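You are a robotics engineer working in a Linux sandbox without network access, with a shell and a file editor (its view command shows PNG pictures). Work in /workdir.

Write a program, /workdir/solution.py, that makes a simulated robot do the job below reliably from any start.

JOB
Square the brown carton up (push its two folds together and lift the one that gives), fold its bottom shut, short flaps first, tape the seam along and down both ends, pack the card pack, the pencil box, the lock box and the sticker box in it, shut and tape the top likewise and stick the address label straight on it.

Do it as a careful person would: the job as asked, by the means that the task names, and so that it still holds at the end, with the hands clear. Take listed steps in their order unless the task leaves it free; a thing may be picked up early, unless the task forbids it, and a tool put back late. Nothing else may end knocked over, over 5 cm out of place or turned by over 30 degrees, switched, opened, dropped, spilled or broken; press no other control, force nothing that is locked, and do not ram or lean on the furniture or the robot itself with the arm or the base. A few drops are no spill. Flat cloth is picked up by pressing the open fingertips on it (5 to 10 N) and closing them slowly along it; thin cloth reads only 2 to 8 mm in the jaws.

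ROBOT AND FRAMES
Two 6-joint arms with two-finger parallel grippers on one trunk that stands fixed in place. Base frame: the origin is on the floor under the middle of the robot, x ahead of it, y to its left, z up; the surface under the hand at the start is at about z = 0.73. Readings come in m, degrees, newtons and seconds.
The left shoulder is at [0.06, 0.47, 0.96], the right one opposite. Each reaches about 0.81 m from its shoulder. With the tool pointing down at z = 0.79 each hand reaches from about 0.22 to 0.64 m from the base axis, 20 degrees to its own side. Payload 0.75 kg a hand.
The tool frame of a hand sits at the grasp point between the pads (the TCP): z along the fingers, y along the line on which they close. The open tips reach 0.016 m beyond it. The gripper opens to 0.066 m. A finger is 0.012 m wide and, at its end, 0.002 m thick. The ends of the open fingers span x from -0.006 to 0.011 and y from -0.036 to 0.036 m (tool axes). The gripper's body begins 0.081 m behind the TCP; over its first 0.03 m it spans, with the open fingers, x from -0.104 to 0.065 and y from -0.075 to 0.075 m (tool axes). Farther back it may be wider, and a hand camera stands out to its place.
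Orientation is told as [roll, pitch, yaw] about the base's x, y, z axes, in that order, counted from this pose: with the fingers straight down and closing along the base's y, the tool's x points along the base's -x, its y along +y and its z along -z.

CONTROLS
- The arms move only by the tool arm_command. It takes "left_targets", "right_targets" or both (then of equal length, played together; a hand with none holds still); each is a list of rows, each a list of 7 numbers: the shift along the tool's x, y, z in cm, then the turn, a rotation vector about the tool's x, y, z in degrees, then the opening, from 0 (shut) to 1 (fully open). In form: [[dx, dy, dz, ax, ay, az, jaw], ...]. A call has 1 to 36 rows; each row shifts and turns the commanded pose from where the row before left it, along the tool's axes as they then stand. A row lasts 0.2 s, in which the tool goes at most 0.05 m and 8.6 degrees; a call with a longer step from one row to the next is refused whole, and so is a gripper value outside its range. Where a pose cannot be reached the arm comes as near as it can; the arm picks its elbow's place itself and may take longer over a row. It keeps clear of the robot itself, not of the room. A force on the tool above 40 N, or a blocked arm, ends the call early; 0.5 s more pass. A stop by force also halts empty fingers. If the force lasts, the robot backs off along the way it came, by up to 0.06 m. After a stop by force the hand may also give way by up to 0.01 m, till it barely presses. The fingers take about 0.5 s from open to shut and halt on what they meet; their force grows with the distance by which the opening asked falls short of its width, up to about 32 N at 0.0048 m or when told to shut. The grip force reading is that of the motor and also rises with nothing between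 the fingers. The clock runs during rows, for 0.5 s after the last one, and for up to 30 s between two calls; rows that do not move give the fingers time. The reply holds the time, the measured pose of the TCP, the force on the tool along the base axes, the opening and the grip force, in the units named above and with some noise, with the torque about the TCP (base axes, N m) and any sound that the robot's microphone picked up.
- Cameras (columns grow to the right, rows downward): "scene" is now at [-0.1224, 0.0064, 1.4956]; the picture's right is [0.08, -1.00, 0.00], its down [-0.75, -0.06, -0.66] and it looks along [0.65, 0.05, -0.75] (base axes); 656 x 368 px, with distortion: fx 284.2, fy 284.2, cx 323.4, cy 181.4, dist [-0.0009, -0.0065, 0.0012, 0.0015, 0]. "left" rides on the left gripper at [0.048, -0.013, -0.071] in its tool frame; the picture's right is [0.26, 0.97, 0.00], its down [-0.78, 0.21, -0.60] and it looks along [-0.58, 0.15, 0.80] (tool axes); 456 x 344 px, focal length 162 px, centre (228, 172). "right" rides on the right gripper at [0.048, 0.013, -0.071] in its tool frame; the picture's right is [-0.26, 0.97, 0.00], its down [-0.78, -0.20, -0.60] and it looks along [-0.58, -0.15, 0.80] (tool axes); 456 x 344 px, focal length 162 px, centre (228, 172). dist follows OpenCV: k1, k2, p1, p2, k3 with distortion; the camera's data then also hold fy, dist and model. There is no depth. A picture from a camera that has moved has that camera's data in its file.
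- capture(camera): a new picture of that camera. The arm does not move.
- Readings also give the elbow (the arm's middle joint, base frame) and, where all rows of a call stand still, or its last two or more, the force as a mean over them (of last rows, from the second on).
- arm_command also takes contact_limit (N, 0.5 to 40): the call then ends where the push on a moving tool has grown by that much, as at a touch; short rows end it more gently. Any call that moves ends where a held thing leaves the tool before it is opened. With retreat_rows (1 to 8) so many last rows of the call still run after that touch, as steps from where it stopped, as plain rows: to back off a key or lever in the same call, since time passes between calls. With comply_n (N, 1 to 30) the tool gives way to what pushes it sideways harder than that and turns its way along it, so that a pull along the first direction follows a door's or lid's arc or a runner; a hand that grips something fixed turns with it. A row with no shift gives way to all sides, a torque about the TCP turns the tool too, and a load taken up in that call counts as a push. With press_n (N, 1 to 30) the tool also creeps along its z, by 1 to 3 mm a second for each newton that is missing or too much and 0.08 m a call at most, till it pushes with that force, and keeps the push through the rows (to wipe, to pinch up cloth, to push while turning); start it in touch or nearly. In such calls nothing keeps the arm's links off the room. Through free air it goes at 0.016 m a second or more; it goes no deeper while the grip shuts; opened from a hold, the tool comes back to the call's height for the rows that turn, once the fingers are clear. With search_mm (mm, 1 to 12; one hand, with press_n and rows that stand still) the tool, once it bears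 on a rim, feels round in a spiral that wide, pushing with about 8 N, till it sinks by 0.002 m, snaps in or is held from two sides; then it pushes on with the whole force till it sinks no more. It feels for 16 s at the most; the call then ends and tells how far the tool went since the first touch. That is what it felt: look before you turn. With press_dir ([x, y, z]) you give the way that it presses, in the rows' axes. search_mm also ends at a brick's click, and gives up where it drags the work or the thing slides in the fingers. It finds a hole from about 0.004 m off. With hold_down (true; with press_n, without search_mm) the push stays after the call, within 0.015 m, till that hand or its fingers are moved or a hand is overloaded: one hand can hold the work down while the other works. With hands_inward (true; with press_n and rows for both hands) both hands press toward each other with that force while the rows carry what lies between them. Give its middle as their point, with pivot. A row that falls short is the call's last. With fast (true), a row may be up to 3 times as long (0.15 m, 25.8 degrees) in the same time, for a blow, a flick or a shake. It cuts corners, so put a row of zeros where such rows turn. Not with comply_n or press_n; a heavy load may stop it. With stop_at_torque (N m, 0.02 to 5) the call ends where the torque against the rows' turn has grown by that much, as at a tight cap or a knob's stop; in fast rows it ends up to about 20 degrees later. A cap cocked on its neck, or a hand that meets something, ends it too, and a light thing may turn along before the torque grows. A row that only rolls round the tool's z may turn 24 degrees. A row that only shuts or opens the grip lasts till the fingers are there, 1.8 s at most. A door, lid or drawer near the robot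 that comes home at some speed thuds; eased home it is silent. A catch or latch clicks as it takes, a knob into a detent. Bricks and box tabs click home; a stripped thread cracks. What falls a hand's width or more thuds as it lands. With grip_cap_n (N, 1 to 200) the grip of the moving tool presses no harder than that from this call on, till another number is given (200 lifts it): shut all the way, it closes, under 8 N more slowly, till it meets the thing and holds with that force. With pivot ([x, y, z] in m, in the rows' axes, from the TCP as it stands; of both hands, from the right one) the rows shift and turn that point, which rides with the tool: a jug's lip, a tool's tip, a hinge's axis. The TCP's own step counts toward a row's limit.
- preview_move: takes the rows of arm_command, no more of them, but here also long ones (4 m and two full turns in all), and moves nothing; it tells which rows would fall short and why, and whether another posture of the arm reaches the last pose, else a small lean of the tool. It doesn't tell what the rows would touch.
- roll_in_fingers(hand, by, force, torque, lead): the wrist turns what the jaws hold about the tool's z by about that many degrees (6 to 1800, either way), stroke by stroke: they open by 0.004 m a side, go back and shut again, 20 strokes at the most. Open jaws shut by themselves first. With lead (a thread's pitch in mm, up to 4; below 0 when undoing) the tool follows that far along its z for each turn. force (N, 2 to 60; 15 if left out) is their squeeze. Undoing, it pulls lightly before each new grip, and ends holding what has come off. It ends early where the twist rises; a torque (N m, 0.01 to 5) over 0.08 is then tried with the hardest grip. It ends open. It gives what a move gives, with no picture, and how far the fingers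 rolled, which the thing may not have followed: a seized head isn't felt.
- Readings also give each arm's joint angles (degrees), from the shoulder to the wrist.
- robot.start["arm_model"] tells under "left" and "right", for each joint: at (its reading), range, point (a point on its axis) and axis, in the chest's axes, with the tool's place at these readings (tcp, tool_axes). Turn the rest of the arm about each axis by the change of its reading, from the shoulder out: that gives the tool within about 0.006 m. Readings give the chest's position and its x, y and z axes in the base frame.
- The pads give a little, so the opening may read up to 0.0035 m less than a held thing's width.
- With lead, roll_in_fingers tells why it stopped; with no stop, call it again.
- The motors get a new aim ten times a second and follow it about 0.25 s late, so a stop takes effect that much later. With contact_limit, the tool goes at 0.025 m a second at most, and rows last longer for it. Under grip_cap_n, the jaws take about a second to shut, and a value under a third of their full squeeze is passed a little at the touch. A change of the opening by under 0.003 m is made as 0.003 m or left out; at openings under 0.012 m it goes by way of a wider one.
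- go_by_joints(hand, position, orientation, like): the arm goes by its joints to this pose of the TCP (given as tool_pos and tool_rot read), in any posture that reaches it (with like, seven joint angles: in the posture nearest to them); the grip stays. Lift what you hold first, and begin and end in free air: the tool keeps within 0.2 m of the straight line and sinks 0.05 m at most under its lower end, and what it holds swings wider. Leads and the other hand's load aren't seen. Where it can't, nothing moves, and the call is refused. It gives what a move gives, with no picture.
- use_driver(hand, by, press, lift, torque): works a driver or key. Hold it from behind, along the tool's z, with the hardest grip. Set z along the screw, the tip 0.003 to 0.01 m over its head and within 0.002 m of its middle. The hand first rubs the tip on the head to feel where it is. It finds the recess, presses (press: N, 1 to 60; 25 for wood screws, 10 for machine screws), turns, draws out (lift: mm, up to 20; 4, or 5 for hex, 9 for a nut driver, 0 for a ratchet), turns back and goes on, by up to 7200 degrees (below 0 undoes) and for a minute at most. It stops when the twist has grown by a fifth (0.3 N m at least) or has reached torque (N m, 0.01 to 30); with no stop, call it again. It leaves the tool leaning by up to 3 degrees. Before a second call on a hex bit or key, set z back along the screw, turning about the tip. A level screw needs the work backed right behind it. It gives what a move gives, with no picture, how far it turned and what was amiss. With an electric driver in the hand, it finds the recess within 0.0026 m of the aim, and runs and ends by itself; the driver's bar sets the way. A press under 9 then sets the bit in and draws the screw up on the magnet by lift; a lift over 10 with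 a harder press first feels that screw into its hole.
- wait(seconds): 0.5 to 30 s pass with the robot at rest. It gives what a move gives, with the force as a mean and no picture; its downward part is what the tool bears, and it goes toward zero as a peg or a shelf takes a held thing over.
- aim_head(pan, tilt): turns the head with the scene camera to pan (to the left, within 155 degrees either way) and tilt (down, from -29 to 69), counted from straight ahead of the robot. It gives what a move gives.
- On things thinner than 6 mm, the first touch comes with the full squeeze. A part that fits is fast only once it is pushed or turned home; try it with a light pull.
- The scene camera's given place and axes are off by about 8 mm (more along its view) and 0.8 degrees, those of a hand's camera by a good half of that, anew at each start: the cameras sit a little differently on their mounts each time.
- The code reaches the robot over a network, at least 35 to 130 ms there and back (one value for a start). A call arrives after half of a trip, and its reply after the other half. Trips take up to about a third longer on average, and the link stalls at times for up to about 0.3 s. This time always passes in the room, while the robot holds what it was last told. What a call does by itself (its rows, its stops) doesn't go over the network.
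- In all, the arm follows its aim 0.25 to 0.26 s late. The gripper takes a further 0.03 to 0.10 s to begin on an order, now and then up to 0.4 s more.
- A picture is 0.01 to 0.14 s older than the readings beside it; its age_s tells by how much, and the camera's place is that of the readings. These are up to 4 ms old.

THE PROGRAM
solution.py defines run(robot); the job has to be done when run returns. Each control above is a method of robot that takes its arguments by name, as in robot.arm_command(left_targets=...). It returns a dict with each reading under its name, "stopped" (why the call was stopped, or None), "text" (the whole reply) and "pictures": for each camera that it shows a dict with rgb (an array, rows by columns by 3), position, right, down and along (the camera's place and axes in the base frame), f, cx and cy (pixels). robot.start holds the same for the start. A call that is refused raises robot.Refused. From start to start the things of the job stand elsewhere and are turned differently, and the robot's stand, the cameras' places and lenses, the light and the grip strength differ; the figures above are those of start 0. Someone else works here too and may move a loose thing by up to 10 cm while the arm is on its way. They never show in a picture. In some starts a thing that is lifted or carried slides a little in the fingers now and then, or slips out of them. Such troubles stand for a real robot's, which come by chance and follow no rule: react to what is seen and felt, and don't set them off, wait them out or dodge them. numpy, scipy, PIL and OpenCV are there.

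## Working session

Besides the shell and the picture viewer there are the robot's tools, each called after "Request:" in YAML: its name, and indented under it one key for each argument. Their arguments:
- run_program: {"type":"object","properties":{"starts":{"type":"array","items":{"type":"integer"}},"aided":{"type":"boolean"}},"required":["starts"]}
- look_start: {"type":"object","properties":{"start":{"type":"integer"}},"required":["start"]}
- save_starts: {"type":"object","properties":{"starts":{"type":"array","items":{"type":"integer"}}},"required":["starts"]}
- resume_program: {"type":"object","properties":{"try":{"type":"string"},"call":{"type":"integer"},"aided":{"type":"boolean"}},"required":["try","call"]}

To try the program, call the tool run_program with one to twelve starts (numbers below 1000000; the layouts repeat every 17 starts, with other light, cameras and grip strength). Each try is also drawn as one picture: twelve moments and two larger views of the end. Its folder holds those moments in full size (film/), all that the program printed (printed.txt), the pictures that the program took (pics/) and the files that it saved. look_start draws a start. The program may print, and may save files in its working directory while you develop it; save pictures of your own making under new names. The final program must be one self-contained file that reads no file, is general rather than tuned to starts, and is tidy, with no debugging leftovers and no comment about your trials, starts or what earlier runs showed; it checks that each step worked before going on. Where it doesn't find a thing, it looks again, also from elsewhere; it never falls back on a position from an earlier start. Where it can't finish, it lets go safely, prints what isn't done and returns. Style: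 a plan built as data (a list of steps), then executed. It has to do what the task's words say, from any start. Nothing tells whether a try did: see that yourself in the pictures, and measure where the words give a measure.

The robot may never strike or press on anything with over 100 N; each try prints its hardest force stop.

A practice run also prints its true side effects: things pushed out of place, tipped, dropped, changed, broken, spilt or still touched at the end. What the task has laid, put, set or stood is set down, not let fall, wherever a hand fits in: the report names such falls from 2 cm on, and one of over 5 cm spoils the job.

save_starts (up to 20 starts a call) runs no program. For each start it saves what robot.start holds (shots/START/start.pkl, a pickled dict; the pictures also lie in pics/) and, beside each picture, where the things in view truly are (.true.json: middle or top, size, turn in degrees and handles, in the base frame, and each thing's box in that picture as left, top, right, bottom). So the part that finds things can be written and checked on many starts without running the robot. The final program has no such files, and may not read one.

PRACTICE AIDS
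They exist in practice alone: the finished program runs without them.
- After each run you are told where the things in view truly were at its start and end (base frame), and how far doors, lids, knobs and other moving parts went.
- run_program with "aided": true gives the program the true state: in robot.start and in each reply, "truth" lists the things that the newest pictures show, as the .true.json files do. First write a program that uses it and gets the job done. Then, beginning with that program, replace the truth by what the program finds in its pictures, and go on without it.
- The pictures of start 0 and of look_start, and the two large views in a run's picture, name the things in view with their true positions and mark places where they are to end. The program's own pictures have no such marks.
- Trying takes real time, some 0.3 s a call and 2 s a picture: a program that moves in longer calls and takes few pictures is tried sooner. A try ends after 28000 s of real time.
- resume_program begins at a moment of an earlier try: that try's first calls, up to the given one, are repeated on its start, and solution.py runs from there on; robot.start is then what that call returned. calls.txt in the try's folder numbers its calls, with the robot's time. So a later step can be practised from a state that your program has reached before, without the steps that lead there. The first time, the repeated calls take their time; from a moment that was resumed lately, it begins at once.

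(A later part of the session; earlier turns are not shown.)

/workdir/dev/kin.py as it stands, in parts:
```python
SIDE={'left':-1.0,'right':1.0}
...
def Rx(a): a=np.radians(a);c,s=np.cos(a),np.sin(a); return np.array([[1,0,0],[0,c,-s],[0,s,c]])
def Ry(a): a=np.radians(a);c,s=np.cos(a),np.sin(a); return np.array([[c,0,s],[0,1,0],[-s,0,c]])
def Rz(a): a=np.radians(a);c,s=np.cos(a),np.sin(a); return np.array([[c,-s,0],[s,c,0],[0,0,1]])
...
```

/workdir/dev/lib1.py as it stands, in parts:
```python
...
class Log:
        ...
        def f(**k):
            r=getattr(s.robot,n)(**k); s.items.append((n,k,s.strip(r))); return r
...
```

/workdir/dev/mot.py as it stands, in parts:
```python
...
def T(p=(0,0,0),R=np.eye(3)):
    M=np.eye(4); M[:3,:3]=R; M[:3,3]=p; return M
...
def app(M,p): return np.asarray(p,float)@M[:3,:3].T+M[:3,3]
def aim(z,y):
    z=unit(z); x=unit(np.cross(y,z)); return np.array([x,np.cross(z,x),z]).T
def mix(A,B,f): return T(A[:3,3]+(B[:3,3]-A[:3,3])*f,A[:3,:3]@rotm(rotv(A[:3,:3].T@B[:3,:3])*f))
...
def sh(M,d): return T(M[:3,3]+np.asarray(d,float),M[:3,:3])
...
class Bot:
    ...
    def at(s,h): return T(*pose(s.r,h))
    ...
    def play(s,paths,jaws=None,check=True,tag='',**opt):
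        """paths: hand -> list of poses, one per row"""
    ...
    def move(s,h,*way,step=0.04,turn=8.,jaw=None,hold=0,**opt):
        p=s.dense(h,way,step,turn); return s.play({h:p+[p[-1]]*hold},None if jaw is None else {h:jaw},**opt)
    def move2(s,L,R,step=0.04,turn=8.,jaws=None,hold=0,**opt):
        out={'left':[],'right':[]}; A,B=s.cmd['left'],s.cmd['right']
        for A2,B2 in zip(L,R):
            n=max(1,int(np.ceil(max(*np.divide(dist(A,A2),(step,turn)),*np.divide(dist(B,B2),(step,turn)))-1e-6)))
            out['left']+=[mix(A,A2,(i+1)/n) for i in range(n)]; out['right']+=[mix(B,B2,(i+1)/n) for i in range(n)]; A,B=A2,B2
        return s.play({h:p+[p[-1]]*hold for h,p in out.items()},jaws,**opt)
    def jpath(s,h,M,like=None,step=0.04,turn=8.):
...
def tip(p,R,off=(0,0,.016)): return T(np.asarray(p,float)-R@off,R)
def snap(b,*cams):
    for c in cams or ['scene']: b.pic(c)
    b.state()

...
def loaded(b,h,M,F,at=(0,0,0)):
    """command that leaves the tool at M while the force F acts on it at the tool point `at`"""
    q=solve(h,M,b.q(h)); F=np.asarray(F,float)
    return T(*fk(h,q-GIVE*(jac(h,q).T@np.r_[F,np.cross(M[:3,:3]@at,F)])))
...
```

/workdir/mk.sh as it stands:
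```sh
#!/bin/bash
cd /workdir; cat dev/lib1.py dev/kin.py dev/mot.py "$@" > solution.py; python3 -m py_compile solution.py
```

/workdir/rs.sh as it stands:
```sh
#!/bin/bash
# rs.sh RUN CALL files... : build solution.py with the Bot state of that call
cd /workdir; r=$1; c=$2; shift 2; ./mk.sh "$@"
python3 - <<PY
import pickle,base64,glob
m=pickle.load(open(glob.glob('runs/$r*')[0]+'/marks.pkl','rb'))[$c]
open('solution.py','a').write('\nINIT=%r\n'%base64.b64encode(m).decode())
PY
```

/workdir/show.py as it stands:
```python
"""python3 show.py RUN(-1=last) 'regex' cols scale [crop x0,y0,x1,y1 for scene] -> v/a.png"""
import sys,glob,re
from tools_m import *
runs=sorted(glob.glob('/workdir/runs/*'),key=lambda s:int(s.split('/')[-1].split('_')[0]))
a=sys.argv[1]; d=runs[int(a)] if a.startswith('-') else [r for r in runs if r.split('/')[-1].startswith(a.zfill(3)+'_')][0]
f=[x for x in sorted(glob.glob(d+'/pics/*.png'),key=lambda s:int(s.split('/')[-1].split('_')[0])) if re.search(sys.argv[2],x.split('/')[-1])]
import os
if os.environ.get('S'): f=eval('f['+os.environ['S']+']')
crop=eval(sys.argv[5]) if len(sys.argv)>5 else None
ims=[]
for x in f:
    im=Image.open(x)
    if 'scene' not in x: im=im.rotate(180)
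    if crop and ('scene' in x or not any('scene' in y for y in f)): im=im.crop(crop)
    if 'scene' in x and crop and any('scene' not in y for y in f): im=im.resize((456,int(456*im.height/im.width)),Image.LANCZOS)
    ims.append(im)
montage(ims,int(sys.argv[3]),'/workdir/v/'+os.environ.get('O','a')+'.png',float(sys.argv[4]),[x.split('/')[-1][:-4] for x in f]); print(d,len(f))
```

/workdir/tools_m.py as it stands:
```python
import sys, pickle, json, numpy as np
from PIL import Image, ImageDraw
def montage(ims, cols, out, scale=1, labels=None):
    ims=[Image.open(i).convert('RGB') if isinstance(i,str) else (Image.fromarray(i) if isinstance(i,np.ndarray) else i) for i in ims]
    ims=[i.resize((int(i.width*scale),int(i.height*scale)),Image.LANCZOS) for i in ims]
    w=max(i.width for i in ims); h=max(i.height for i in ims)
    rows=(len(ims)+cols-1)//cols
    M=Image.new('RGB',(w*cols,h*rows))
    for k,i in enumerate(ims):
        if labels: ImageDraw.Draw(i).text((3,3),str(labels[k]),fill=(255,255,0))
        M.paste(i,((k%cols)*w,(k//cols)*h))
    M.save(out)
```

View /workdir/v/a.png

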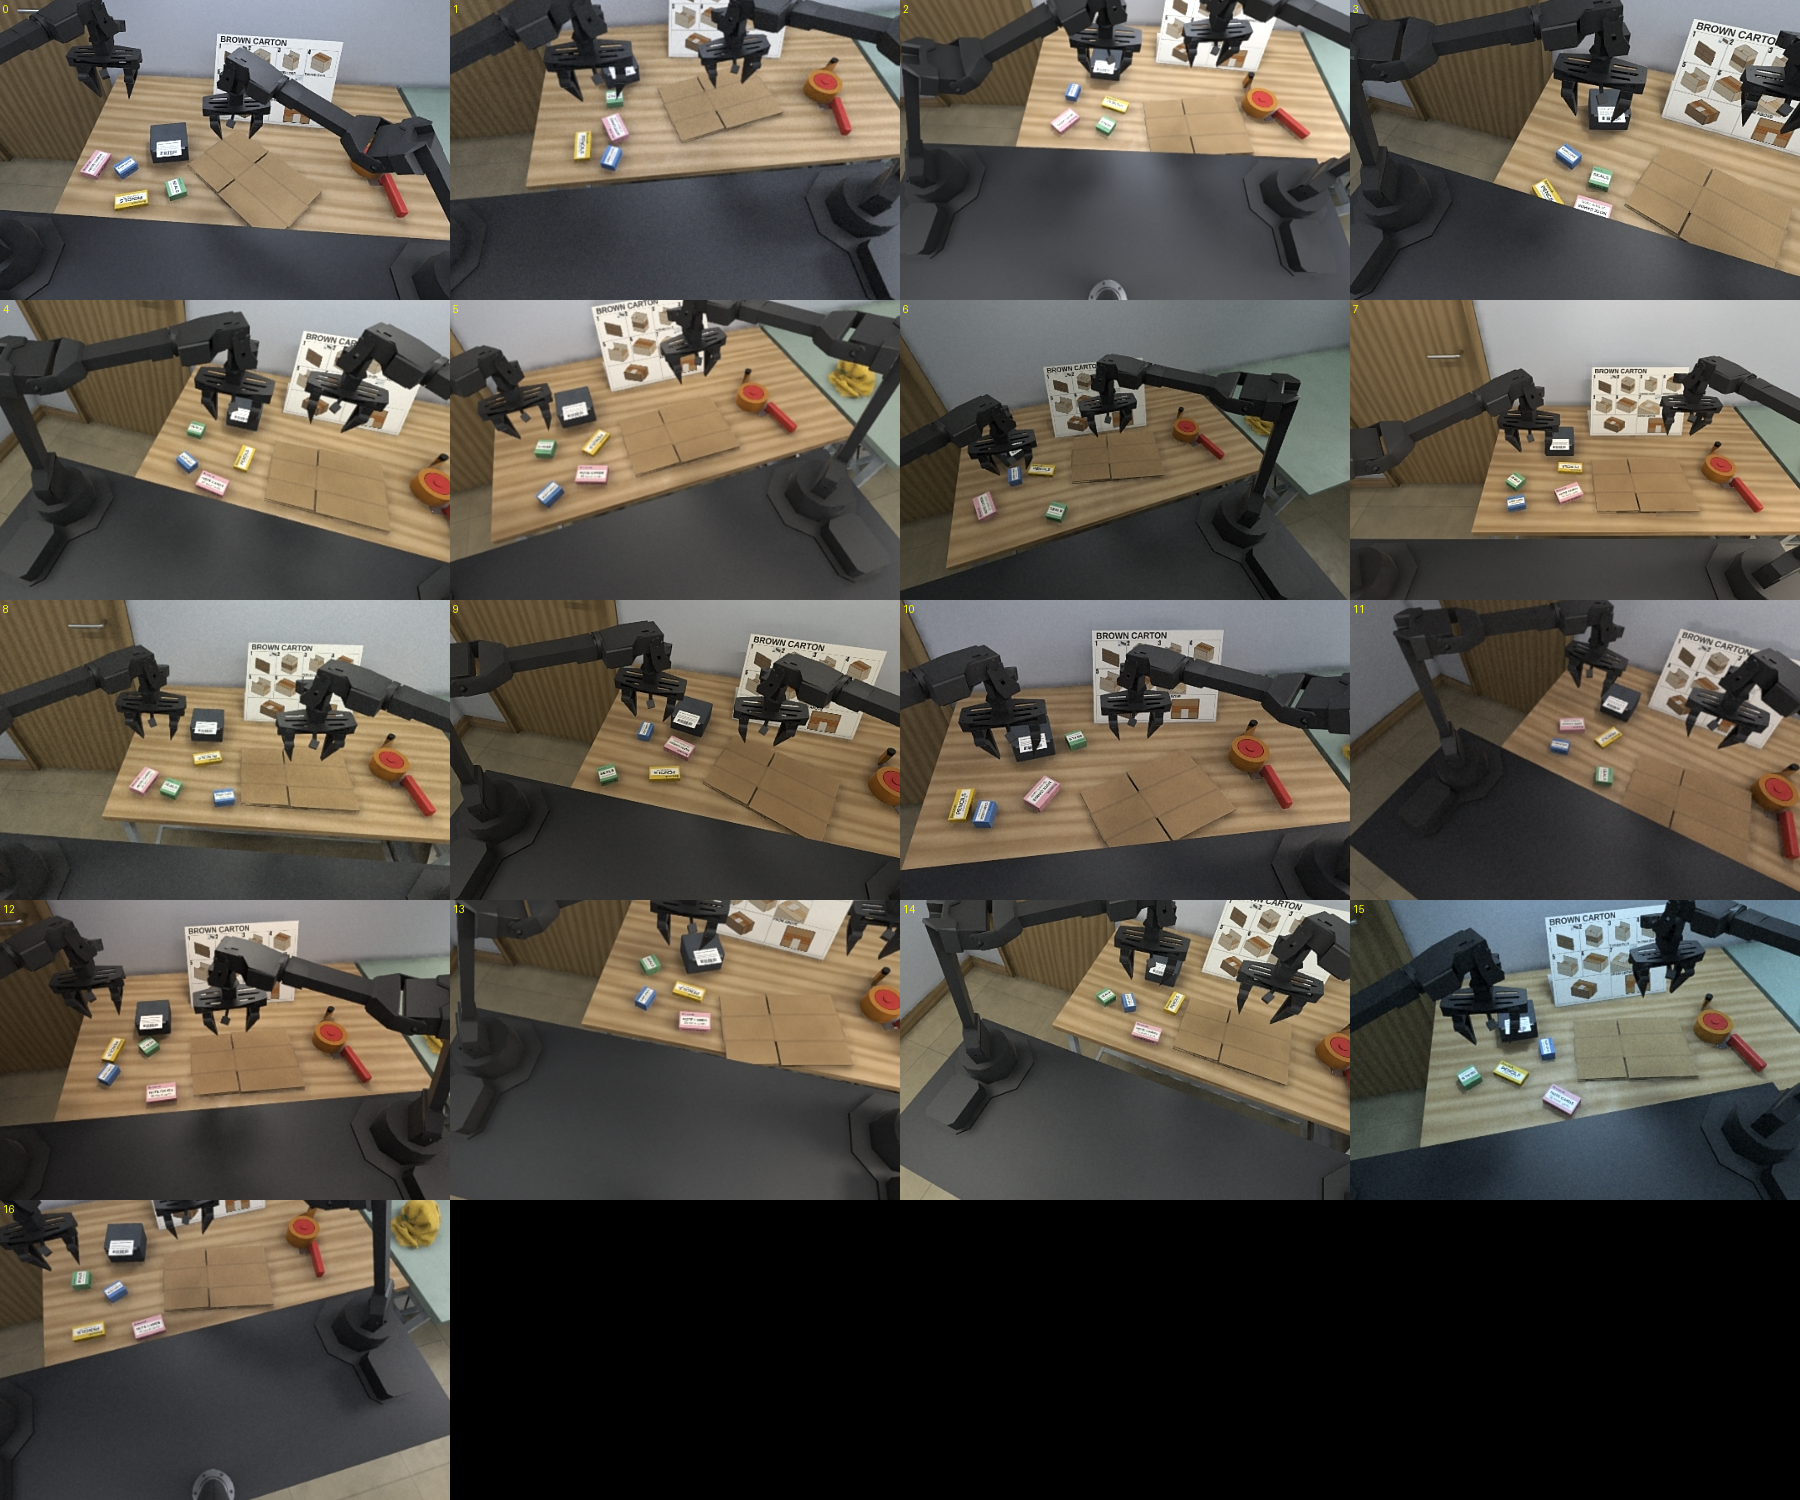

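```bash
cd /workdir; cat > dev/e39.py <<'E'
def body(b):
    S=T([.427,-.062,.73],Rz(71)); E=T([.37,-.06,.73],Rz(85))
    def P(h,S,z,a,p,off=0,f=0):
        s=-SIDE[h]; R=aim(-s*X,Y*s); R=R if R[2,0]>0 else R@Rz(180)
        M=S@T([0,0,z],Rx(-a))@tip([s*(.079+off),0,0],Ry(-s*p)@R)
        return loaded(b,h,M,S[:3,:3]@[s*f,0,0])
    both=lambda f,**k:b.move2(f('left'),f('right'),**k)
    b.move('right',sh(b.cmd['right'],[0,0,.1]))
    b.play({h:b.jpath(h,sh(P(h,S,.124,0,30,.05),[0,0,.08])) for h in SIDE},{h:1 for h in SIDE},tag='over')
    both(lambda h:[P(h,S,.124,0,30,.03),P(h,S,.124,0,30,0)],step=.015,tag='in'); snap(b)
    both(lambda h:[P(h,S,.124,0,30,0,9)],step=.005,tag='squeeze'); snap(b)
    both(lambda h:[P(h,mix(S,E,f),.124+.08*min(1,2*f),0,30*(1-f),0,9) for f in np.linspace(0,1,7)[1:]],step=.012,turn=5,tag='lift'); snap(b)
    for a0 in(0,60,120): both(lambda h:[P(h,E,.204,a,0,0,9) for a in np.arange(a0+6,a0+61,6)],turn=6.1,tag='roll'); snap(b)
    F=T([.37,-.04,.73],Rz(68))
    both(lambda h:[P(h,mix(E,F,f),.204-.14*f,180,-30*f,0,9) for f in np.linspace(0,1,9)[1:]],step=.012,turn=5,tag='lower'); snap(b)
    both(lambda h:[P(h,F,.044,180,-30,0,9)],step=.005,tag='down'); snap(b)
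    both(lambda h:[P(h,F,.046,180,-30,0.01)],step=.005,tag='free'); snap(b)
    both(lambda h:[sh(P(h,F,.05,180,-30,0.05),[0,0,.03]),sh(P(h,F,.05,180,-30,0.08),[0,0,.15])],step=.02,tag='off'); snap(b)
E
./rs.sh 057 328 dev/e39.py
```

```text
(no output)
```

Request:
resume_program:
  try: "057_start12"
  call: 328
  aided: true

```text
start 12: the program ran to its end; ended at 489 s after 22 calls; force stops 4, the hardest at 51 N; side effects: parcel front bottom is still touched; picture: runs/064_start12/film.png
truly, at the start (base frame, m): card pack middle [0.282, 0.125, 0.742], turned -87.0 degrees; brown carton inside top [0.347, -0.075, 0.808], turned -90.0 degrees; pencil box middle [0.469, 0.301, 0.739], turned 163.0 degrees; lock box middle [0.365, 0.3, 0.746], turned 152.0 degrees; sticker box middle [0.468, 0.176, 0.744], turned 128.0 degrees; address label middle [0.53, 0.16, 0.806], turned -90.0 degrees; brown carton left bottom flap middle [0.307, -0.045, 0.738], turned to 0.0 degrees (shut 90.0, open 0.0); brown carton front bottom flap middle [0.303, -0.075, 0.732], turned to 0.0 degrees (shut 90.0, open 0.0); brown carton left wall middle [0.387, -0.045, 0.738], turned to 2.0 degrees (shut 90.0, open 0.0); brown carton back bottom flap middle [0.303, -0.225, 0.741], turned to 0.0 degrees (shut 90.0, open 0.0); brown carton back wall middle [0.387, -0.225, 0.741], turned to 178.0 degrees (shut 90.0, open 0.0); brown carton left top flap middle [0.467, -0.045, 0.738], turned to 0.0 degrees (shut 90.0, open 0.0); brown carton front top flap middle [0.471, -0.075, 0.732], turned to 0.0 degrees (shut 90.0, open 0.0); label feeder middle [0.583, 0.16, 0.767], turned -90.0 degrees; brown carton back top flap middle [0.471, -0.225, 0.741], turned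 to 0.0 degrees (shut 90.0, open 0.0)
truly, at the end (base frame, m): brown carton middle [0.433, -0.151, 0.851], turned -17.0 degrees; card pack middle [0.281, 0.13, 0.742], turned -85.0 degrees; brown carton inside top [0.455, -0.078, 0.891], turned -17.0 degrees; pencil box middle [0.469, 0.301, 0.739], turned 163.0 degrees; lock box middle [0.365, 0.3, 0.746], turned 152.0 degrees; sticker box middle [0.471, 0.181, 0.744], turned 128.0 degrees; address label middle [0.53, 0.16, 0.806], turned -90.0 degrees; brown carton left bottom flap middle [0.39, -0.057, 0.893], turned to 89.9 degrees (shut 90.0, open 0.0); brown carton left wall middle [0.353, -0.046, 0.851], turned to 90.1 degrees (shut 90.0, open 0.0); brown carton front bottom flap middle [0.444, -0.114, 0.897], turned to 89.9 degrees (shut 90.0, open 0.0); brown carton back wall middle [0.478, -0.004, 0.851], turned to 89.9 degrees (shut 90.0, open 0.0); brown carton back top flap middle [0.478, -0.004, 0.768], turned to 0.5 degrees (shut 90.0, open 0.0); brown carton back bottom flap middle [0.466, -0.04, 0.897], turned to 90.3 degrees (shut 90.0, open 0.0); brown carton left top flap middle [0.353, -0.045, 0.771], turned to -1.1 degrees (shut 90.0, open 0.0); label feeder middle [0.583, 0.16, 0.767], turned -90.0 degrees; red tape gun middle [0.422, -0.459, 0.759], turned 11.0 degrees
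truly, parts that move: brown carton left bottom flap turns from 90 (shut) to 0 (open) degrees: 0 at the start, 0 to 90 on the way, 89.9 at the end; brown carton front bottom flap turns from 90 (shut) to 0 (open) degrees: 0 at the start, 0 to 89.9 on the way, 89.9 at the end; brown carton left wall turns from 90 (shut) to 0 (open) degrees: 2 at the start, 2 to 90.1 on the way, 90.1 at the end; brown carton back bottom flap turns from 90 (shut) to 0 (open) degrees: 0 at the start, 0 to 90.3 on the way, 90.3 at the end; brown carton back wall turns from 90 (shut) to 0 (open) degrees: 178 at the start, 89.9 to 178 on the way, 89.9 at the end; brown carton left top flap turns from 90 (shut) to 0 (open) degrees: 0 at the start, -1.2 to 0 on the way, -1.1 at the end; brown carton front top flap turns from 90 (shut) to 0 (open) degrees: 0 at the start, -6.8 to 9.6 on the way, 8.9 at the end; brown carton back top flap turns from 90 (shut) to 0 (open) degrees: 0 at the start, 0 to 9.6 on the way, 0.5 at the end
 (the readin
#347 486s free l at 406,51,802 err 0,0,0 F -0,0,-0 gap 65.9 q 32,50,85,77,63,-130
#347 486s free r at 360,-102,901 err 0,0,0 F -2,-1,3 gap 65.9 q 40,23,133,147,59,-176
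   TRUE  BBF=90 BTF=5 FBF=90 FTF=-6 LBF=90 LW=90 carton[0.439, -0.132, 0.851] y-17.0 t90 inside[0.461, -0.058, 0.891] y-17.0 t
   STOP stopped in row 7 (right hand): the force on the tool passed its limit at 51 N (the reading
#349 489s off l at 420,85,813 err 0,0,0 F -4,4,3 gap 65.9 q 28,48,86,71,66,-127
#349 489s off r at 348,-135,902 err 0,0,0 F -2,-2,6 gap 65.9 q 37,18,140,145,58,-175
   TRUE  BBF=90 FBF=90 FTF=9 LBF=90 LW=90 carton[0.431, -0.156, 0.85] y-17.0 t88 inside[0.453, -0.084, 0.893] y-17.0 t
real 57
```

```bash
cd /workdir; cat runs/064*/printed.txt | cut -c1-200 | head -42; python3 show.py -1 'scene' 4 1.6 '[190,40,470,250]'
```

```text
#329 456s  r at 383,-501,993 err -8,4,-8 F 0,1,-4 gap 65.9 q -15,-23,133,24,41,140
#330 459s over l at 478,75,938 err 4,2,-4 F -7,4,0 gap 65.9 q 26,42,68,64,74,75
#330 459s over r at 377,-201,946 err -3,-4,4 F -2,-2,1 gap 65.9 q 22,2,133,94,41,55
#331 461s in l at 465,30,858 err 8,4,-4 F -6,8,2 gap 65.9 q 31,52,67,68,66,70
#331 461s in r at 393,-156,864 err -4,-7,2 F -5,-6,2 gap 65.9 q 29,20,129,116,40,33
   TRUE  BBF=90 FBF=90 LBF=90 LW=90 carton[0.41, -0.131, 0.851] y-17.0 t90 inside[0.432, -0.057, 0.891] y-17.0 t
#333 463s squeeze l at 466,30,858 err 31,25,-7 F -4,14,2 gap 65.9 q 31,52,67,68,66,70
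#333 463s squeeze r at 395,-156,864 err 1,-15,-4 F -6,-12,0 gap 65.9 q 29,20,128,117,40,33
   TRUE  BBF=90 FBF=90 LBF=90 LW=90 carton[0.41, -0.13, 0.851] y-17.0 t90 inside[0.432, -0.056, 0.891] y-17.0 t
#335 467s lift l at 371,19,929 err 6,-4,-7 F 4,-3,-2 gap 65.9 q 37,37,104,114,71,35
#335 467s lift r at 350,-145,941 err -5,1,5 F -2,-0,2 gap 65.9 q 24,24,131,116,79,23
   TRUE  BBF=90 FBF=90 LBF=90 LW=90 carton[0.414, -0.151, 0.851] y-13.0 t90 inside[0.431, -0.077, 0.891] y-13.0 t
#337 470s roll l at 369,20,929 err 4,-4,-7 F 3,-0,-2 gap 65.9 q 37,37,104,115,72,-25
#337 470s roll r at 350,-145,940 err -5,1,5 F -3,-1,1 gap 65.9 q 24,24,131,116,79,-37
   TRUE  BBF=90 FBF=90 LBF=90 LW=90 carton[0.414, -0.152, 0.851] y-13.0 t90 inside[0.431, -0.077, 0.891] y-13.0 t
#339 473s roll l at 367,18,932 err 2,-5,-3 F 3,-3,-2 gap 65.9 q 38,37,104,115,72,-85
#339 473s roll r at 350,-145,939 err -5,1,4 F -3,-1,1 gap 65.9 q 24,24,131,116,79,-96
   TRUE  BBF=90 FBF=90 LBF=90 LW=90 carton[0.428, -0.159, 0.851] y-16.0 t90 inside[0.449, -0.086, 0.891] y-16.0 t
#341 475s roll l at 367,18,932 err 3,-5,-4 F 3,-2,-1 gap 65.9 q 38,37,104,115,72,-145
#341 475s roll r at 351,-145,940 err -4,1,4 F -2,-0,2 gap 65.9 q 24,24,130,116,79,-157
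   TRUE  BBF=90 FBF=90 LBF=90 LW=90 carton[0.428, -0.159, 0.851] y-16.0 t90 inside[0.449, -0.086, 0.891] y-16.0 t
   STOP stopped in row 14 (right hand): the force on the tool passed its limit at 49 N (the readin
#343 479s lower l at 402,42,833 err 0,0,0 F 6,-2,-4 gap 65.9 q 32,47,89,84,64,-130
#343 479s lower r at 358,-112,904 err 0,0,0 F 1,1,2 gap 65.9 q 36,22,134,140,59,-170
   TRUE  BBF=90 BTF=5 FBF=90 FTF=-5 LBF=90 LW=90 carton[0.436, -0.139, 0.851] y-17.0 t90 inside[0.458, -0.066, 0.891] y-17.0 t
   STOP stopped in row 14 (right hand): the force on the tool passed its limit at 40 N (the readin
#345 482s down l at 407,48,818 err 0,0,0 F -1,2,-1 gap 65.9 q 32,48,86,80,64,-130
#345 482s down r at 359,-104,902 err 0,0,0 F -1,-1,1 gap 65.9 q 38,23,133,144,59,-173
   TRUE  BBF=90 BTF=10 FBF=90 FTF=-7 LBF=90 LW=90 carton[0.439, -0.133, 0.851] y-17.0 t90 inside[0.461, -0.059, 0.89] y-17.0 t
   STOP stopped in row 17 (right hand): the force on the tool passed its limit at 40 N (the readin
#347 486s free l at 406,51,802 err 0,0,0 F -0,0,-0 gap 65.9 q 32,50,85,77,63,-130
#347 486s free r at 360,-102,901 err 0,0,0 F -2,-1,3 gap 65.9 q 40,23,133,147,59,-176
   TRUE  BBF=90 BTF=5 FBF=90 FTF=-6 LBF=90 LW=90 carton[0.439, -0.132, 0.851] y-17.0 t90 inside[0.461, -0.058, 0.891] y-17.0 t
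   STOP stopped in row 7 (right hand): the force on the tool passed its limit at 51 N (the reading
#349 489s off l at 420,85,813 err 0,0,0 F -4,4,3 gap 65.9 q 28,48,86,71,66,-127
#349 489s off r at 348,-135,902 err 0,0,0 F -2,-2,6 gap 65.9 q 37,18,140,145,58,-175
   TRUE  BBF=90 FBF=90 FTF=9 LBF=90 LW=90 carton[0.431, -0.156, 0.85] y-17.0 t88 inside[0.453, -0.084, 0.893] y-17.0 t
real 57                                                                                                                                                                                                 
/workdir/runs/064_start12 11
```

View /workdir/v/a.png

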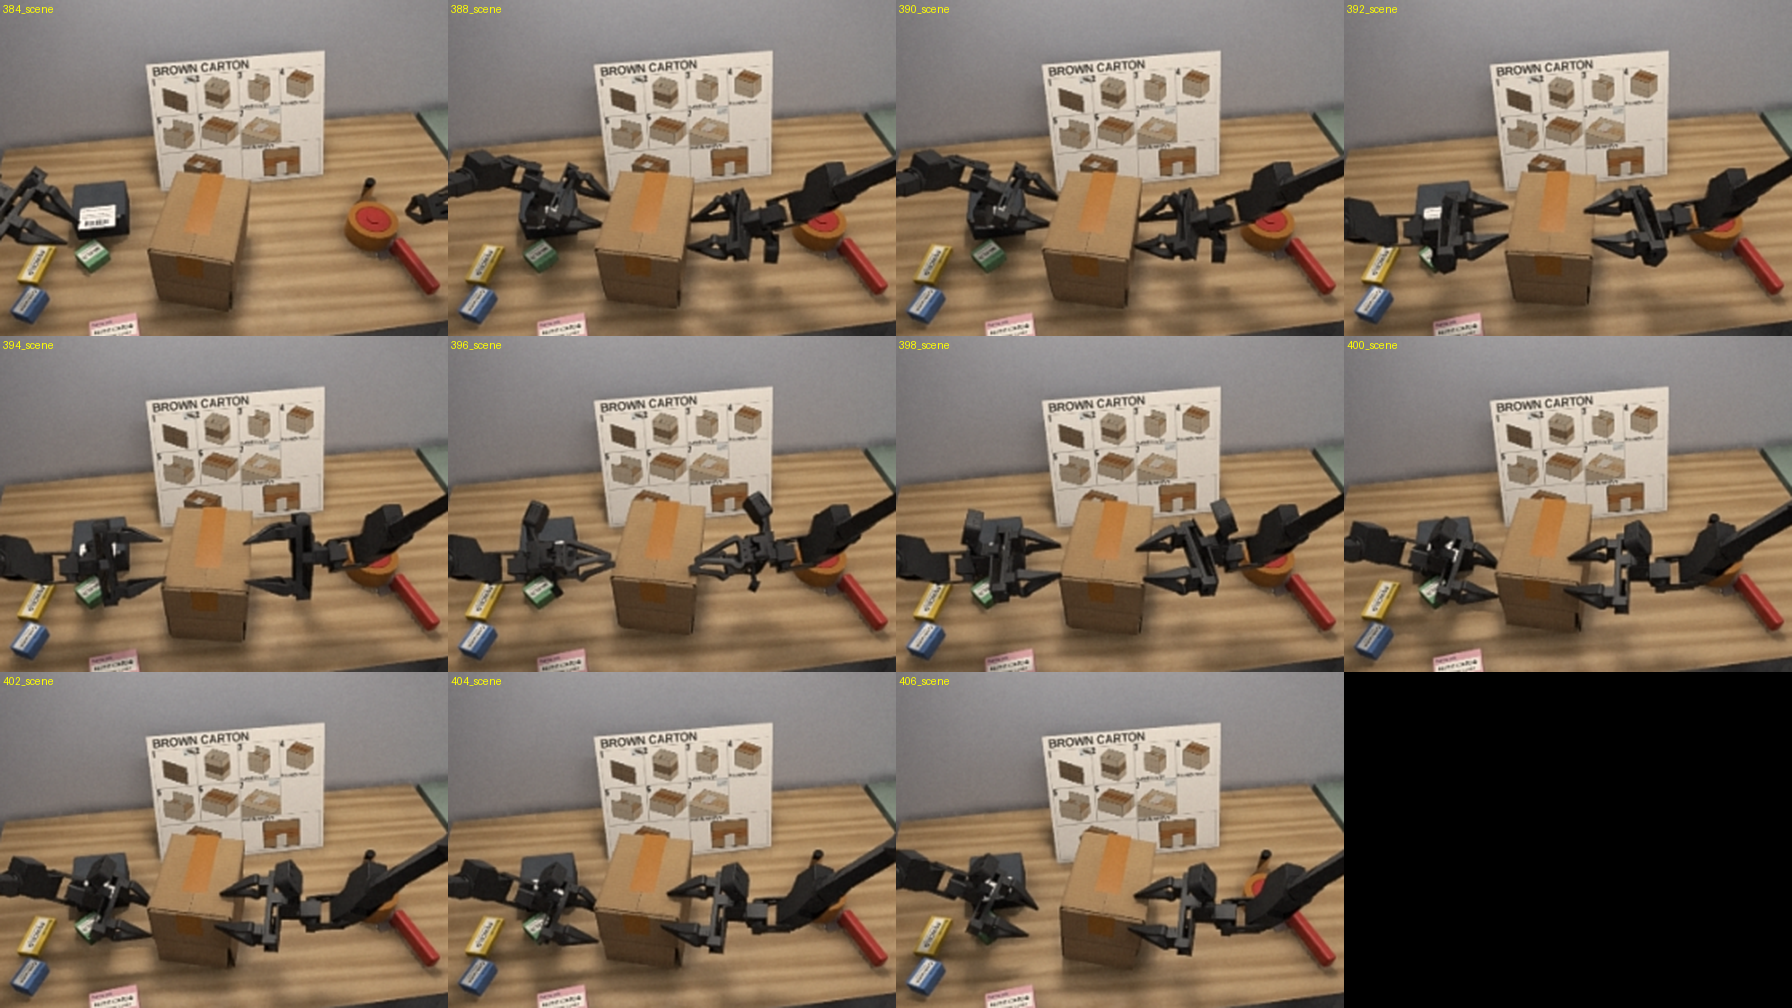

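```bash
cd /workdir; cat > dev/e39.py <<'E'
def body(b):
    S=T([.427,-.062,.73],Rz(71)); E=T([.37,-.06,.73],Rz(85)); N=20
    def P(h,S,z,a,p,off=0,f=0):
        s=-SIDE[h]; R=aim(-s*X,Y*s); R=R if R[2,0]>0 else R@Rz(180)
        M=S@T([0,0,z],Rx(-a))@tip([s*(.079+off),0,0],Ry(-s*p)@R)
        return loaded(b,h,M,S[:3,:3]@[s*f,0,0],(0,0,.016))
    def both(f,**k):
        b.move2(f('left'),f('right'),**k); d=app(b.at('left'),[0,0,.016])-app(b.at('right'),[0,0,.016]); print('   apart',np.linalg.norm(d).round(3),d[2].round(3)); return np.linalg.norm(d)
    b.move('right',sh(b.cmd['right'],[0,0,.1]))
    b.play({h:b.jpath(h,sh(P(h,S,.124,0,20,.05),[0,0,.08])) for h in SIDE},{h:1 for h in SIDE},tag='over')
    both(lambda h:[P(h,S,.124,0,20,.03),P(h,S,.124,0,20,0)],step=.015,tag='in')
    d0=both(lambda h:[P(h,S,.124,0,20,0,N)],step=.008,tag='squeeze'); snap(b)
    d=both(lambda h:[P(h,S,.164,0,20,0,N)],step=.008,tag='up'); snap(b)
    d=both(lambda h:[P(h,mix(S,E,f),.164+.04*f,0,20*(1-f),0,N) for f in np.linspace(0,1,7)[1:]],step=.012,turn=5,tag='lift'); snap(b)
    if d<d0-.02: return
    for a0 in(0,60,120): d=both(lambda h:[P(h,E,.204,a,0,0,N) for a in np.arange(a0+6,a0+61,6)],turn=6.1,tag='roll'); snap(b)
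    if d<d0-.02: return
    F=T([.37,-.04,.73],Rz(68))
    both(lambda h:[P(h,mix(E,F,f),.204-.13*f,180,-30*f,0,N) for f in np.linspace(0,1,9)[1:]],step=.012,turn=5,tag='lower'); snap(b)
    both(lambda h:[P(h,F,.044,180,-30,0,N)],step=.005,tag='down'); snap(b)
    both(lambda h:[P(h,F,.046,180,-30,0.01)],step=.008,tag='free'); snap(b)
    both(lambda h:[sh(P(h,F,.05,180,-30,0.05),[0,0,.03]),sh(P(h,F,.05,180,-30,0.08),[0,0,.15])],step=.02,tag='off'); snap(b)
E
./rs.sh 057 328 dev/e39.py
```

```text
(no output)
```

Request:
resume_program:
  try: "057_start12"
  call: 328
  aided: true

```text
start 12: the program ran to its end; ended at 471 s after 9 calls; force stops 0; side effects: none; picture: runs/065_start12/film.png
truly, at the start (base frame, m): card pack middle [0.282, 0.125, 0.742], turned -87.0 degrees; brown carton inside top [0.347, -0.075, 0.808], turned -90.0 degrees; pencil box middle [0.469, 0.301, 0.739], turned 163.0 degrees; lock box middle [0.365, 0.3, 0.746], turned 152.0 degrees; sticker box middle [0.468, 0.176, 0.744], turned 128.0 degrees; address label middle [0.53, 0.16, 0.806], turned -90.0 degrees; brown carton left bottom flap middle [0.307, -0.045, 0.738], turned to 0.0 degrees (shut 90.0, open 0.0); brown carton front bottom flap middle [0.303, -0.075, 0.732], turned to 0.0 degrees (shut 90.0, open 0.0); brown carton left wall middle [0.387, -0.045, 0.738], turned to 2.0 degrees (shut 90.0, open 0.0); brown carton back bottom flap middle [0.303, -0.225, 0.741], turned to 0.0 degrees (shut 90.0, open 0.0); brown carton back wall middle [0.387, -0.225, 0.741], turned to 178.0 degrees (shut 90.0, open 0.0); brown carton left top flap middle [0.467, -0.045, 0.738], turned to 0.0 degrees (shut 90.0, open 0.0); brown carton front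 top flap middle [0.471, -0.075, 0.732], turned to 0.0 degrees (shut 90.0, open 0.0); label feeder middle [0.583, 0.16, 0.767], turned -90.0 degrees; brown carton back top flap middle [0.471, -0.225, 0.741], turned to 0.0 degrees (shut 90.0, open 0.0)
truly, at the end (base frame, m): brown carton middle [0.38, -0.1, 0.851], turned -21.0 degrees; card pack middle [0.281, 0.13, 0.742], turned -85.0 degrees; brown carton inside top [0.407, -0.028, 0.891], turned -21.0 degrees; pencil box middle [0.469, 0.301, 0.739], turned 163.0 degrees; lock box middle [0.365, 0.3, 0.746], turned 152.0 degrees; sticker box middle [0.471, 0.181, 0.744], turned 128.0 degrees; address label middle [0.53, 0.16, 0.805], turned -90.0 degrees; brown carton left bottom flap middle [0.342, -0.004, 0.893], turned to 90.0 degrees (shut 90.0, open 0.0); brown carton back bottom flap middle [0.42, 0.008, 0.897], turned to 90.3 degrees (shut 90.0, open 0.0); brown carton front bottom flap middle [0.393, -0.064, 0.897], turned to 89.9 degrees (shut 90.0, open 0.0); brown carton left wall middle [0.306, 0.01, 0.851], turned to 90.1 degrees (shut 90.0, open 0.0); brown carton back wall middle [0.433, 0.044, 0.851], turned to 89.9 degrees (shut 90.0, open 0.0); brown carton left top flap middle [0.306, 0.01, 0.772], turned to -1.1 degrees (shut 90.0, open 0.0); brown carton back top flap middle [0.433, 0.044, 0.768], turned to 0.2 degrees (shut 90.0, open 0.0); brown carton front top flap middle [0.38, -0.099, 0.768], turned to 1.0 degrees (shut 90.0, open 0.0); label feeder middle [0.583, 0.16, 0.767], turned -90.0 degrees
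truly, parts that move: brown carton left bottom flap turns from 90 (shut) to 0 (open) degrees: 0 at the start, 0 to 90 on the way, 90 at the end; brown carton front bottom flap turns from 90 (shut) to 0 (open) degrees: 0 at the start, 0 to 89.9 on the way, 89.9 at the end; brown carton left wall turns from 90 (shut) to 0 (open) degrees: 2 at the start, 2 to 90.1 on the way, 90.1 at the end; brown carton back bottom flap turns from 90 (shut) to 0 (open) degrees: 0 at the start, 0 to 90.3 on the way, 90.3 at the end; brown carton back wall turns from 90 (shut) to 0 (open) degrees: 178 at the start, 89.9 to 178 on the way, 89.9 at the end; brown carton left top flap turns from 90 (shut) to 0 (open) degrees: 0 at the start, -1.2 to 0 on the way, -1.1 at the end; brown carton front top flap turns from 90 (shut) to 0 (open) degrees: 0 at the start, 0 to 1.1 on the way, 1 at the end; brown carton back top flap turns from 90 (shut) to 0 (open) degrees: 0 at the start, 0 to 1.2 on the way, 0.2 at the end
LBF=90 LW=90 carton[0.413, -0.124, 0.851] y-16.0 t90 inside[0.434, -0.05, 0.891] y-16.0 t
#334 468s up l at 410,-15,902 err 2,1,-3 F 2,-3,-1 gap 65.9 q 36,50,69,78,71,65
#334 468s up r at 388,-137,903 err -2,-5,-7 F -1,-1,-4 gap 65.9 q 29,19,129,122,50,28
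   apart 0.095 -0.002
   TRUE  BBF=90 FBF=90 LBF=90 LW=90 carton[0.386, -0.107, 0.851] y-24.0 t90 inside[0.417, -0.036, 0.891] y-24.0 t
#336 471s lift l at 350,12,931 err 3,2,-7 F 5,-2,-4 gap 65.9 q 39,36,105,114,71,34
#336 471s lift r at 344,-134,940 err -3,2,3 F -2,0,2 gap 65.9 q 26,24,130,115,78,23
   apart 0.115 -0.01
   TRUE  BBF=90 FBF=90 LBF=90 LW=90 carton[0.38, -0.1, 0.851] y-21.0 t90 inside[0.407, -0.028, 0.891] y-21.0 t
real 30
```

```bash
cd /workdir; cat runs/065*/printed.txt | cut -c1-200 | sed 's/BBF.*carton/carton/; s/ gap 65.9//' | head -62; python3 show.py -1 'scene' 4 1.4 '[190,40,470,250]'
```

```text
#329 456s  r at 383,-501,993 err -8,4,-8 F 0,1,-4 q -15,-23,133,24,41,140
#330 459s over l at 478,75,936 err 4,1,-4 F -6,2,0 q 24,45,70,74,77,68
#330 459s over r at 378,-200,947 err -2,-2,7 F 2,-0,2 q 20,6,137,110,52,37
#331 462s in l at 485,44,871 err 27,18,12 F -6,12,16 q 27,54,67,78,71,62
#331 462s in r at 391,-153,863 err -5,-2,4 F -4,-3,2 q 27,26,131,127,54,20
   apart 0.189 0.008
   STOP stopped in row 9 (left hand): the arm was blocked (hand on something outside); the command
#332 464s squeeze l at 475,32,872 err 0,0,0 F 2,-1,2 q 29,54,67,78,70,62
#332 464s squeeze r at 392,-148,865 err 0,0,0 F -1,-1,1 q 28,26,130,127,54,21
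   apart 0.169 0.007
   TRUE  carton[0.413, -0.124, 0.851] y-16.0 t90 inside[0.434, -0.05, 0.891] y-16.0 t
#334 468s up l at 410,-15,902 err 2,1,-3 F 2,-3,-1 q 36,50,69,78,71,65
#334 468s up r at 388,-137,903 err -2,-5,-7 F -1,-1,-4 q 29,19,129,122,50,28
   apart 0.095 -0.002
   TRUE  carton[0.386, -0.107, 0.851] y-24.0 t90 inside[0.417, -0.036, 0.891] y-24.0 t
#336 471s lift l at 350,12,931 err 3,2,-7 F 5,-2,-4 q 39,36,105,114,71,34
#336 471s lift r at 344,-134,940 err -3,2,3 F -2,0,2 q 26,24,130,115,78,23
   apart 0.115 -0.01
   TRUE  carton[0.38, -0.1, 0.851] y-21.0 t90 inside[0.407, -0.028, 0.891] y-21.0 t
real 30                                                                                                                                                                                                 
/workdir/runs/065_start12 4
```

View /workdir/v/a.png

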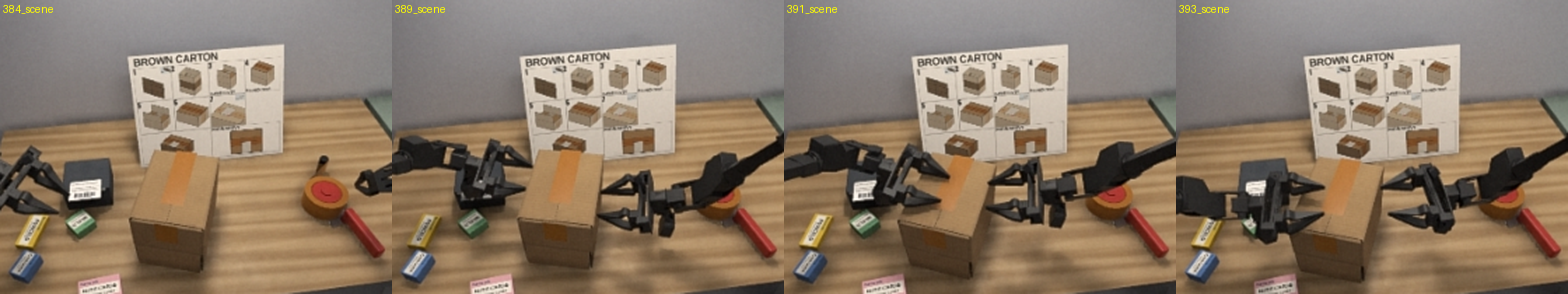

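```bash
cd /workdir; sed -i 's/,0,20,/,0,42,/g; s/0,20\*(1-f)/0,42*(1-f)/; s/N=20/N=15/' dev/e39.py; ./rs.sh 057 328 dev/e39.py
```

```text
(no output)
```

Request:
resume_program:
  try: "057_start12"
  call: 328
  aided: true

```text
start 12: the program ran to its end; ended at 468 s after 9 calls; force stops 0; side effects: none; picture: runs/066_start12/film.png
truly, at the start (base frame, m): card pack middle [0.282, 0.125, 0.742], turned -87.0 degrees; brown carton inside top [0.347, -0.075, 0.808], turned -90.0 degrees; pencil box middle [0.469, 0.301, 0.739], turned 163.0 degrees; lock box middle [0.365, 0.3, 0.746], turned 152.0 degrees; sticker box middle [0.468, 0.176, 0.744], turned 128.0 degrees; address label middle [0.53, 0.16, 0.806], turned -90.0 degrees; brown carton left bottom flap middle [0.307, -0.045, 0.738], turned to 0.0 degrees (shut 90.0, open 0.0); brown carton front bottom flap middle [0.303, -0.075, 0.732], turned to 0.0 degrees (shut 90.0, open 0.0); brown carton left wall middle [0.387, -0.045, 0.738], turned to 2.0 degrees (shut 90.0, open 0.0); brown carton back bottom flap middle [0.303, -0.225, 0.741], turned to 0.0 degrees (shut 90.0, open 0.0); brown carton back wall middle [0.387, -0.225, 0.741], turned to 178.0 degrees (shut 90.0, open 0.0); brown carton left top flap middle [0.467, -0.045, 0.738], turned to 0.0 degrees (shut 90.0, open 0.0); brown carton front top flap middle [0.471, -0.075, 0.732], turned to 0.0 degrees (shut 90.0, open 0.0); label feeder middle [0.583, 0.16, 0.767], turned -90.0 degrees; brown carton back top flap middle [0.471, -0.225, 0.741], turned to 0.0 degrees (shut 90.0, open 0.0)
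truly, at the end (base frame, m): brown carton middle [0.399, -0.145, 0.851], turned -9.0 degrees; card pack middle [0.281, 0.13, 0.742], turned -85.0 degrees; brown carton inside top [0.411, -0.069, 0.891], turned -9.0 degrees; pencil box middle [0.469, 0.301, 0.739], turned 163.0 degrees; lock box middle [0.365, 0.3, 0.746], turned 152.0 degrees; sticker box middle [0.471, 0.181, 0.744], turned 128.0 degrees; address label middle [0.53, 0.16, 0.806], turned -90.0 degrees; brown carton back bottom flap middle [0.416, -0.031, 0.897], turned to 90.3 degrees (shut 90.0, open 0.0); brown carton front bottom flap middle [0.405, -0.108, 0.897], turned to 89.9 degrees (shut 90.0, open 0.0); brown carton left bottom flap middle [0.343, -0.059, 0.893], turned to 90.0 degrees (shut 90.0, open 0.0); brown carton back wall middle [0.422, 0.007, 0.851], turned to 89.9 degrees (shut 90.0, open 0.0); brown carton left wall middle [0.305, -0.053, 0.851], turned to 90.1 degrees (shut 90.0, open 0.0); brown carton back top flap middle [0.422, 0.006, 0.768], turned to 0.9 degrees (shut 90.0, open 0.0); brown carton left top flap middle [0.305, -0.053, 0.772], turned to -1.1 degrees (shut 90.0, open 0.0); brown carton front top flap middle [0.4, -0.144, 0.768], turned to 1.6 degrees (shut 90.0, open 0.0); label feeder middle [0.583, 0.16, 0.767], turned -90.0 degrees
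truly, parts that move: brown carton left bottom flap turns from 90 (shut) to 0 (open) degrees: 0 at the start, 0 to 90 on the way, 90 at the end; brown carton front bottom flap turns from 90 (shut) to 0 (open) degrees: 0 at the start, 0 to 89.9 on the way, 89.9 at the end; brown carton left wall turns from 90 (shut) to 0 (open) degrees: 2 at the start, 2 to 90.1 on the way, 90.1 at the end; brown carton back bottom flap turns from 90 (shut) to 0 (open) degrees: 0 at the start, 0 to 90.3 on the way, 90.3 at the end; brown carton back wall turns from 90 (shut) to 0 (open) degrees: 178 at the start, 89.9 to 178 on the way, 89.9 at the end; brown carton left top flap turns from 90 (shut) to 0 (open) degrees: 0 at the start, -1.2 to 0 on the way, -1.1 at the end; brown carton front top flap turns from 90 (shut) to 0 (open) degrees: 0 at the start, 0 to 1.6 on the way, 1.6 at the end; brown carton back top flap turns from 90 (shut) to 0 (open) degrees: 0 at the start, 0 to 1.2 on the way, 0.9 at the end
90 carton[0.408, -0.13, 0.851] y-17.0 t90 inside[0.43, -0.057, 0.891] y-17.0 t
#334 464s up l at 465,30,886 err 47,41,-25 F 3,15,-4 gap 65.9 q 33,47,62,52,67,86
#334 464s up r at 395,-154,899 err 3,-23,-16 F -5,-15,-4 gap 65.9 q 32,12,122,78,29,75
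   apart 0.174 -0.012
   TRUE  BBF=90 FBF=90 LBF=90 LW=90 carton[0.408, -0.132, 0.851] y-17.0 t90 inside[0.43, -0.058, 0.891] y-17.0 t
#336 468s lift l at 361,13,929 err 6,-4,-8 F 4,-4,-2 gap 65.9 q 38,37,104,115,71,35
#336 468s lift r at 346,-138,945 err -5,3,8 F -0,1,2 gap 65.9 q 25,24,130,115,79,23
   apart 0.121 -0.016
   TRUE  BBF=90 FBF=90 FTF=2 LBF=90 LW=90 carton[0.399, -0.145, 0.851] y-9.0 t90 inside[0.411, -0.069, 0.891] y-9.0 t
real 20
```

```bash
cd /workdir; cat runs/066*/printed.txt | cut -c1-200 | sed 's/BBF.*carton/carton/; s/ gap 65.9//' | head -62; python3 show.py -1 'scene' 4 1.4 '[190,40,470,250]'
```

```text
#329 456s  r at 383,-501,993 err -8,4,-8 F 0,1,-4 q -15,-23,133,24,41,140
#330 458s over l at 476,73,940 err 4,2,-4 F -8,4,-1 q 29,41,64,50,73,86
#330 458s over r at 376,-199,947 err -5,-4,2 F -3,-2,-0 q 26,-0,127,68,35,83
#331 461s in l at 465,30,860 err 9,6,-5 F -6,9,2 q 34,49,64,53,64,82
#331 461s in r at 394,-156,866 err -4,-8,1 F -6,-7,1 q 32,16,124,92,28,60
   apart 0.175 -0.006
#332 463s squeeze l at 467,31,860 err 48,42,-12 F 3,17,1 q 33,49,64,53,64,82
#332 463s squeeze r at 396,-154,866 err 3,-24,-9 F -9,-19,1 q 32,17,123,91,28,60
   apart 0.175 -0.007
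   TRUE  carton[0.408, -0.13, 0.851] y-17.0 t90 inside[0.43, -0.057, 0.891] y-17.0 t
#334 464s up l at 465,30,886 err 47,41,-25 F 3,15,-4 q 33,47,62,52,67,86
#334 464s up r at 395,-154,899 err 3,-23,-16 F -5,-15,-4 q 32,12,122,78,29,75
   apart 0.174 -0.012
   TRUE  carton[0.408, -0.132, 0.851] y-17.0 t90 inside[0.43, -0.058, 0.891] y-17.0 t
#336 468s lift l at 361,13,929 err 6,-4,-8 F 4,-4,-2 q 38,37,104,115,71,35
#336 468s lift r at 346,-138,945 err -5,3,8 F -0,1,2 q 25,24,130,115,79,23
   apart 0.121 -0.016
   TRUE  carton[0.399, -0.145, 0.851] y-9.0 t90 inside[0.411, -0.069, 0.891] y-9.0 t
real 20                                                                                                                                                                                                 
/workdir/runs/066_start12 4
```

View /workdir/v/a.png

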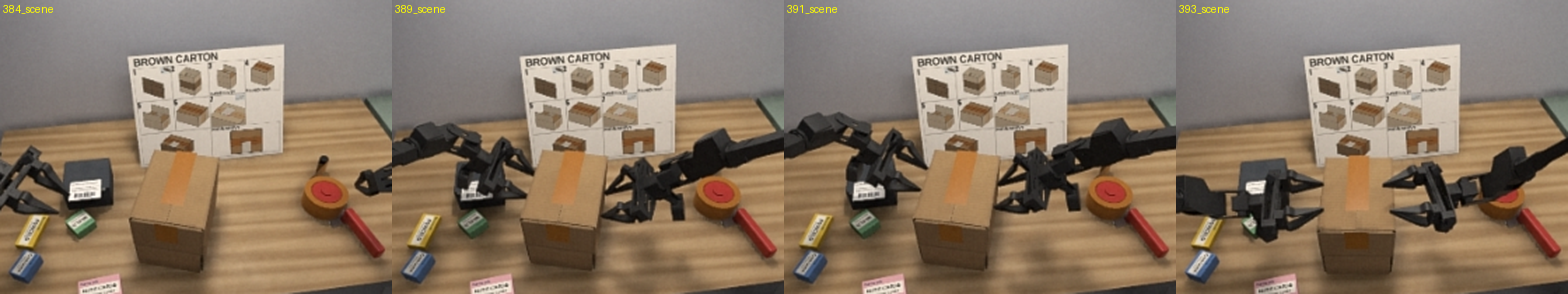

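```bash
cd /workdir; cat > dev/e39b.py <<'E'
def body(b):
    S=T([.430,-.057,.73],Rz(73)); N=15
    def P(h,S,z,a,p,off=0,f=0,y=0):
        s=-SIDE[h]; R=aim(-s*X,Y*s); R=R if R[2,0]>0 else R@Rz(180)
        M=S@T([0,y,z],Rx(-a))@tip([s*(.079+off),0,0],Ry(-s*p)@R)
        return loaded(b,h,M,S[:3,:3]@[s*f,0,0],(0,0,.016))
    def both(f,**k):
        b.move2(f('left'),f('right'),**k); d=app(b.at('left'),[0,0,.016])-app(b.at('right'),[0,0,.016]); print('   apart',np.linalg.norm(d).round(3),d[2].round(3)); return np.linalg.norm(d)
    snap(b,'left','right','scene')
    for y in(.02,.04): both(lambda h:[P(h,S,.124,0,42,0,N,y)],step=.002,tag='along'); snap(b)
    for z in(.14,.155): both(lambda h:[P(h,S,z,0,42,0,N,.04)],step=.001,tag='up'); snap(b)
    snap(b,'left','right','scene')
E
./rs.sh 066 333 dev/e39b.py
```

```text
(no output)
```

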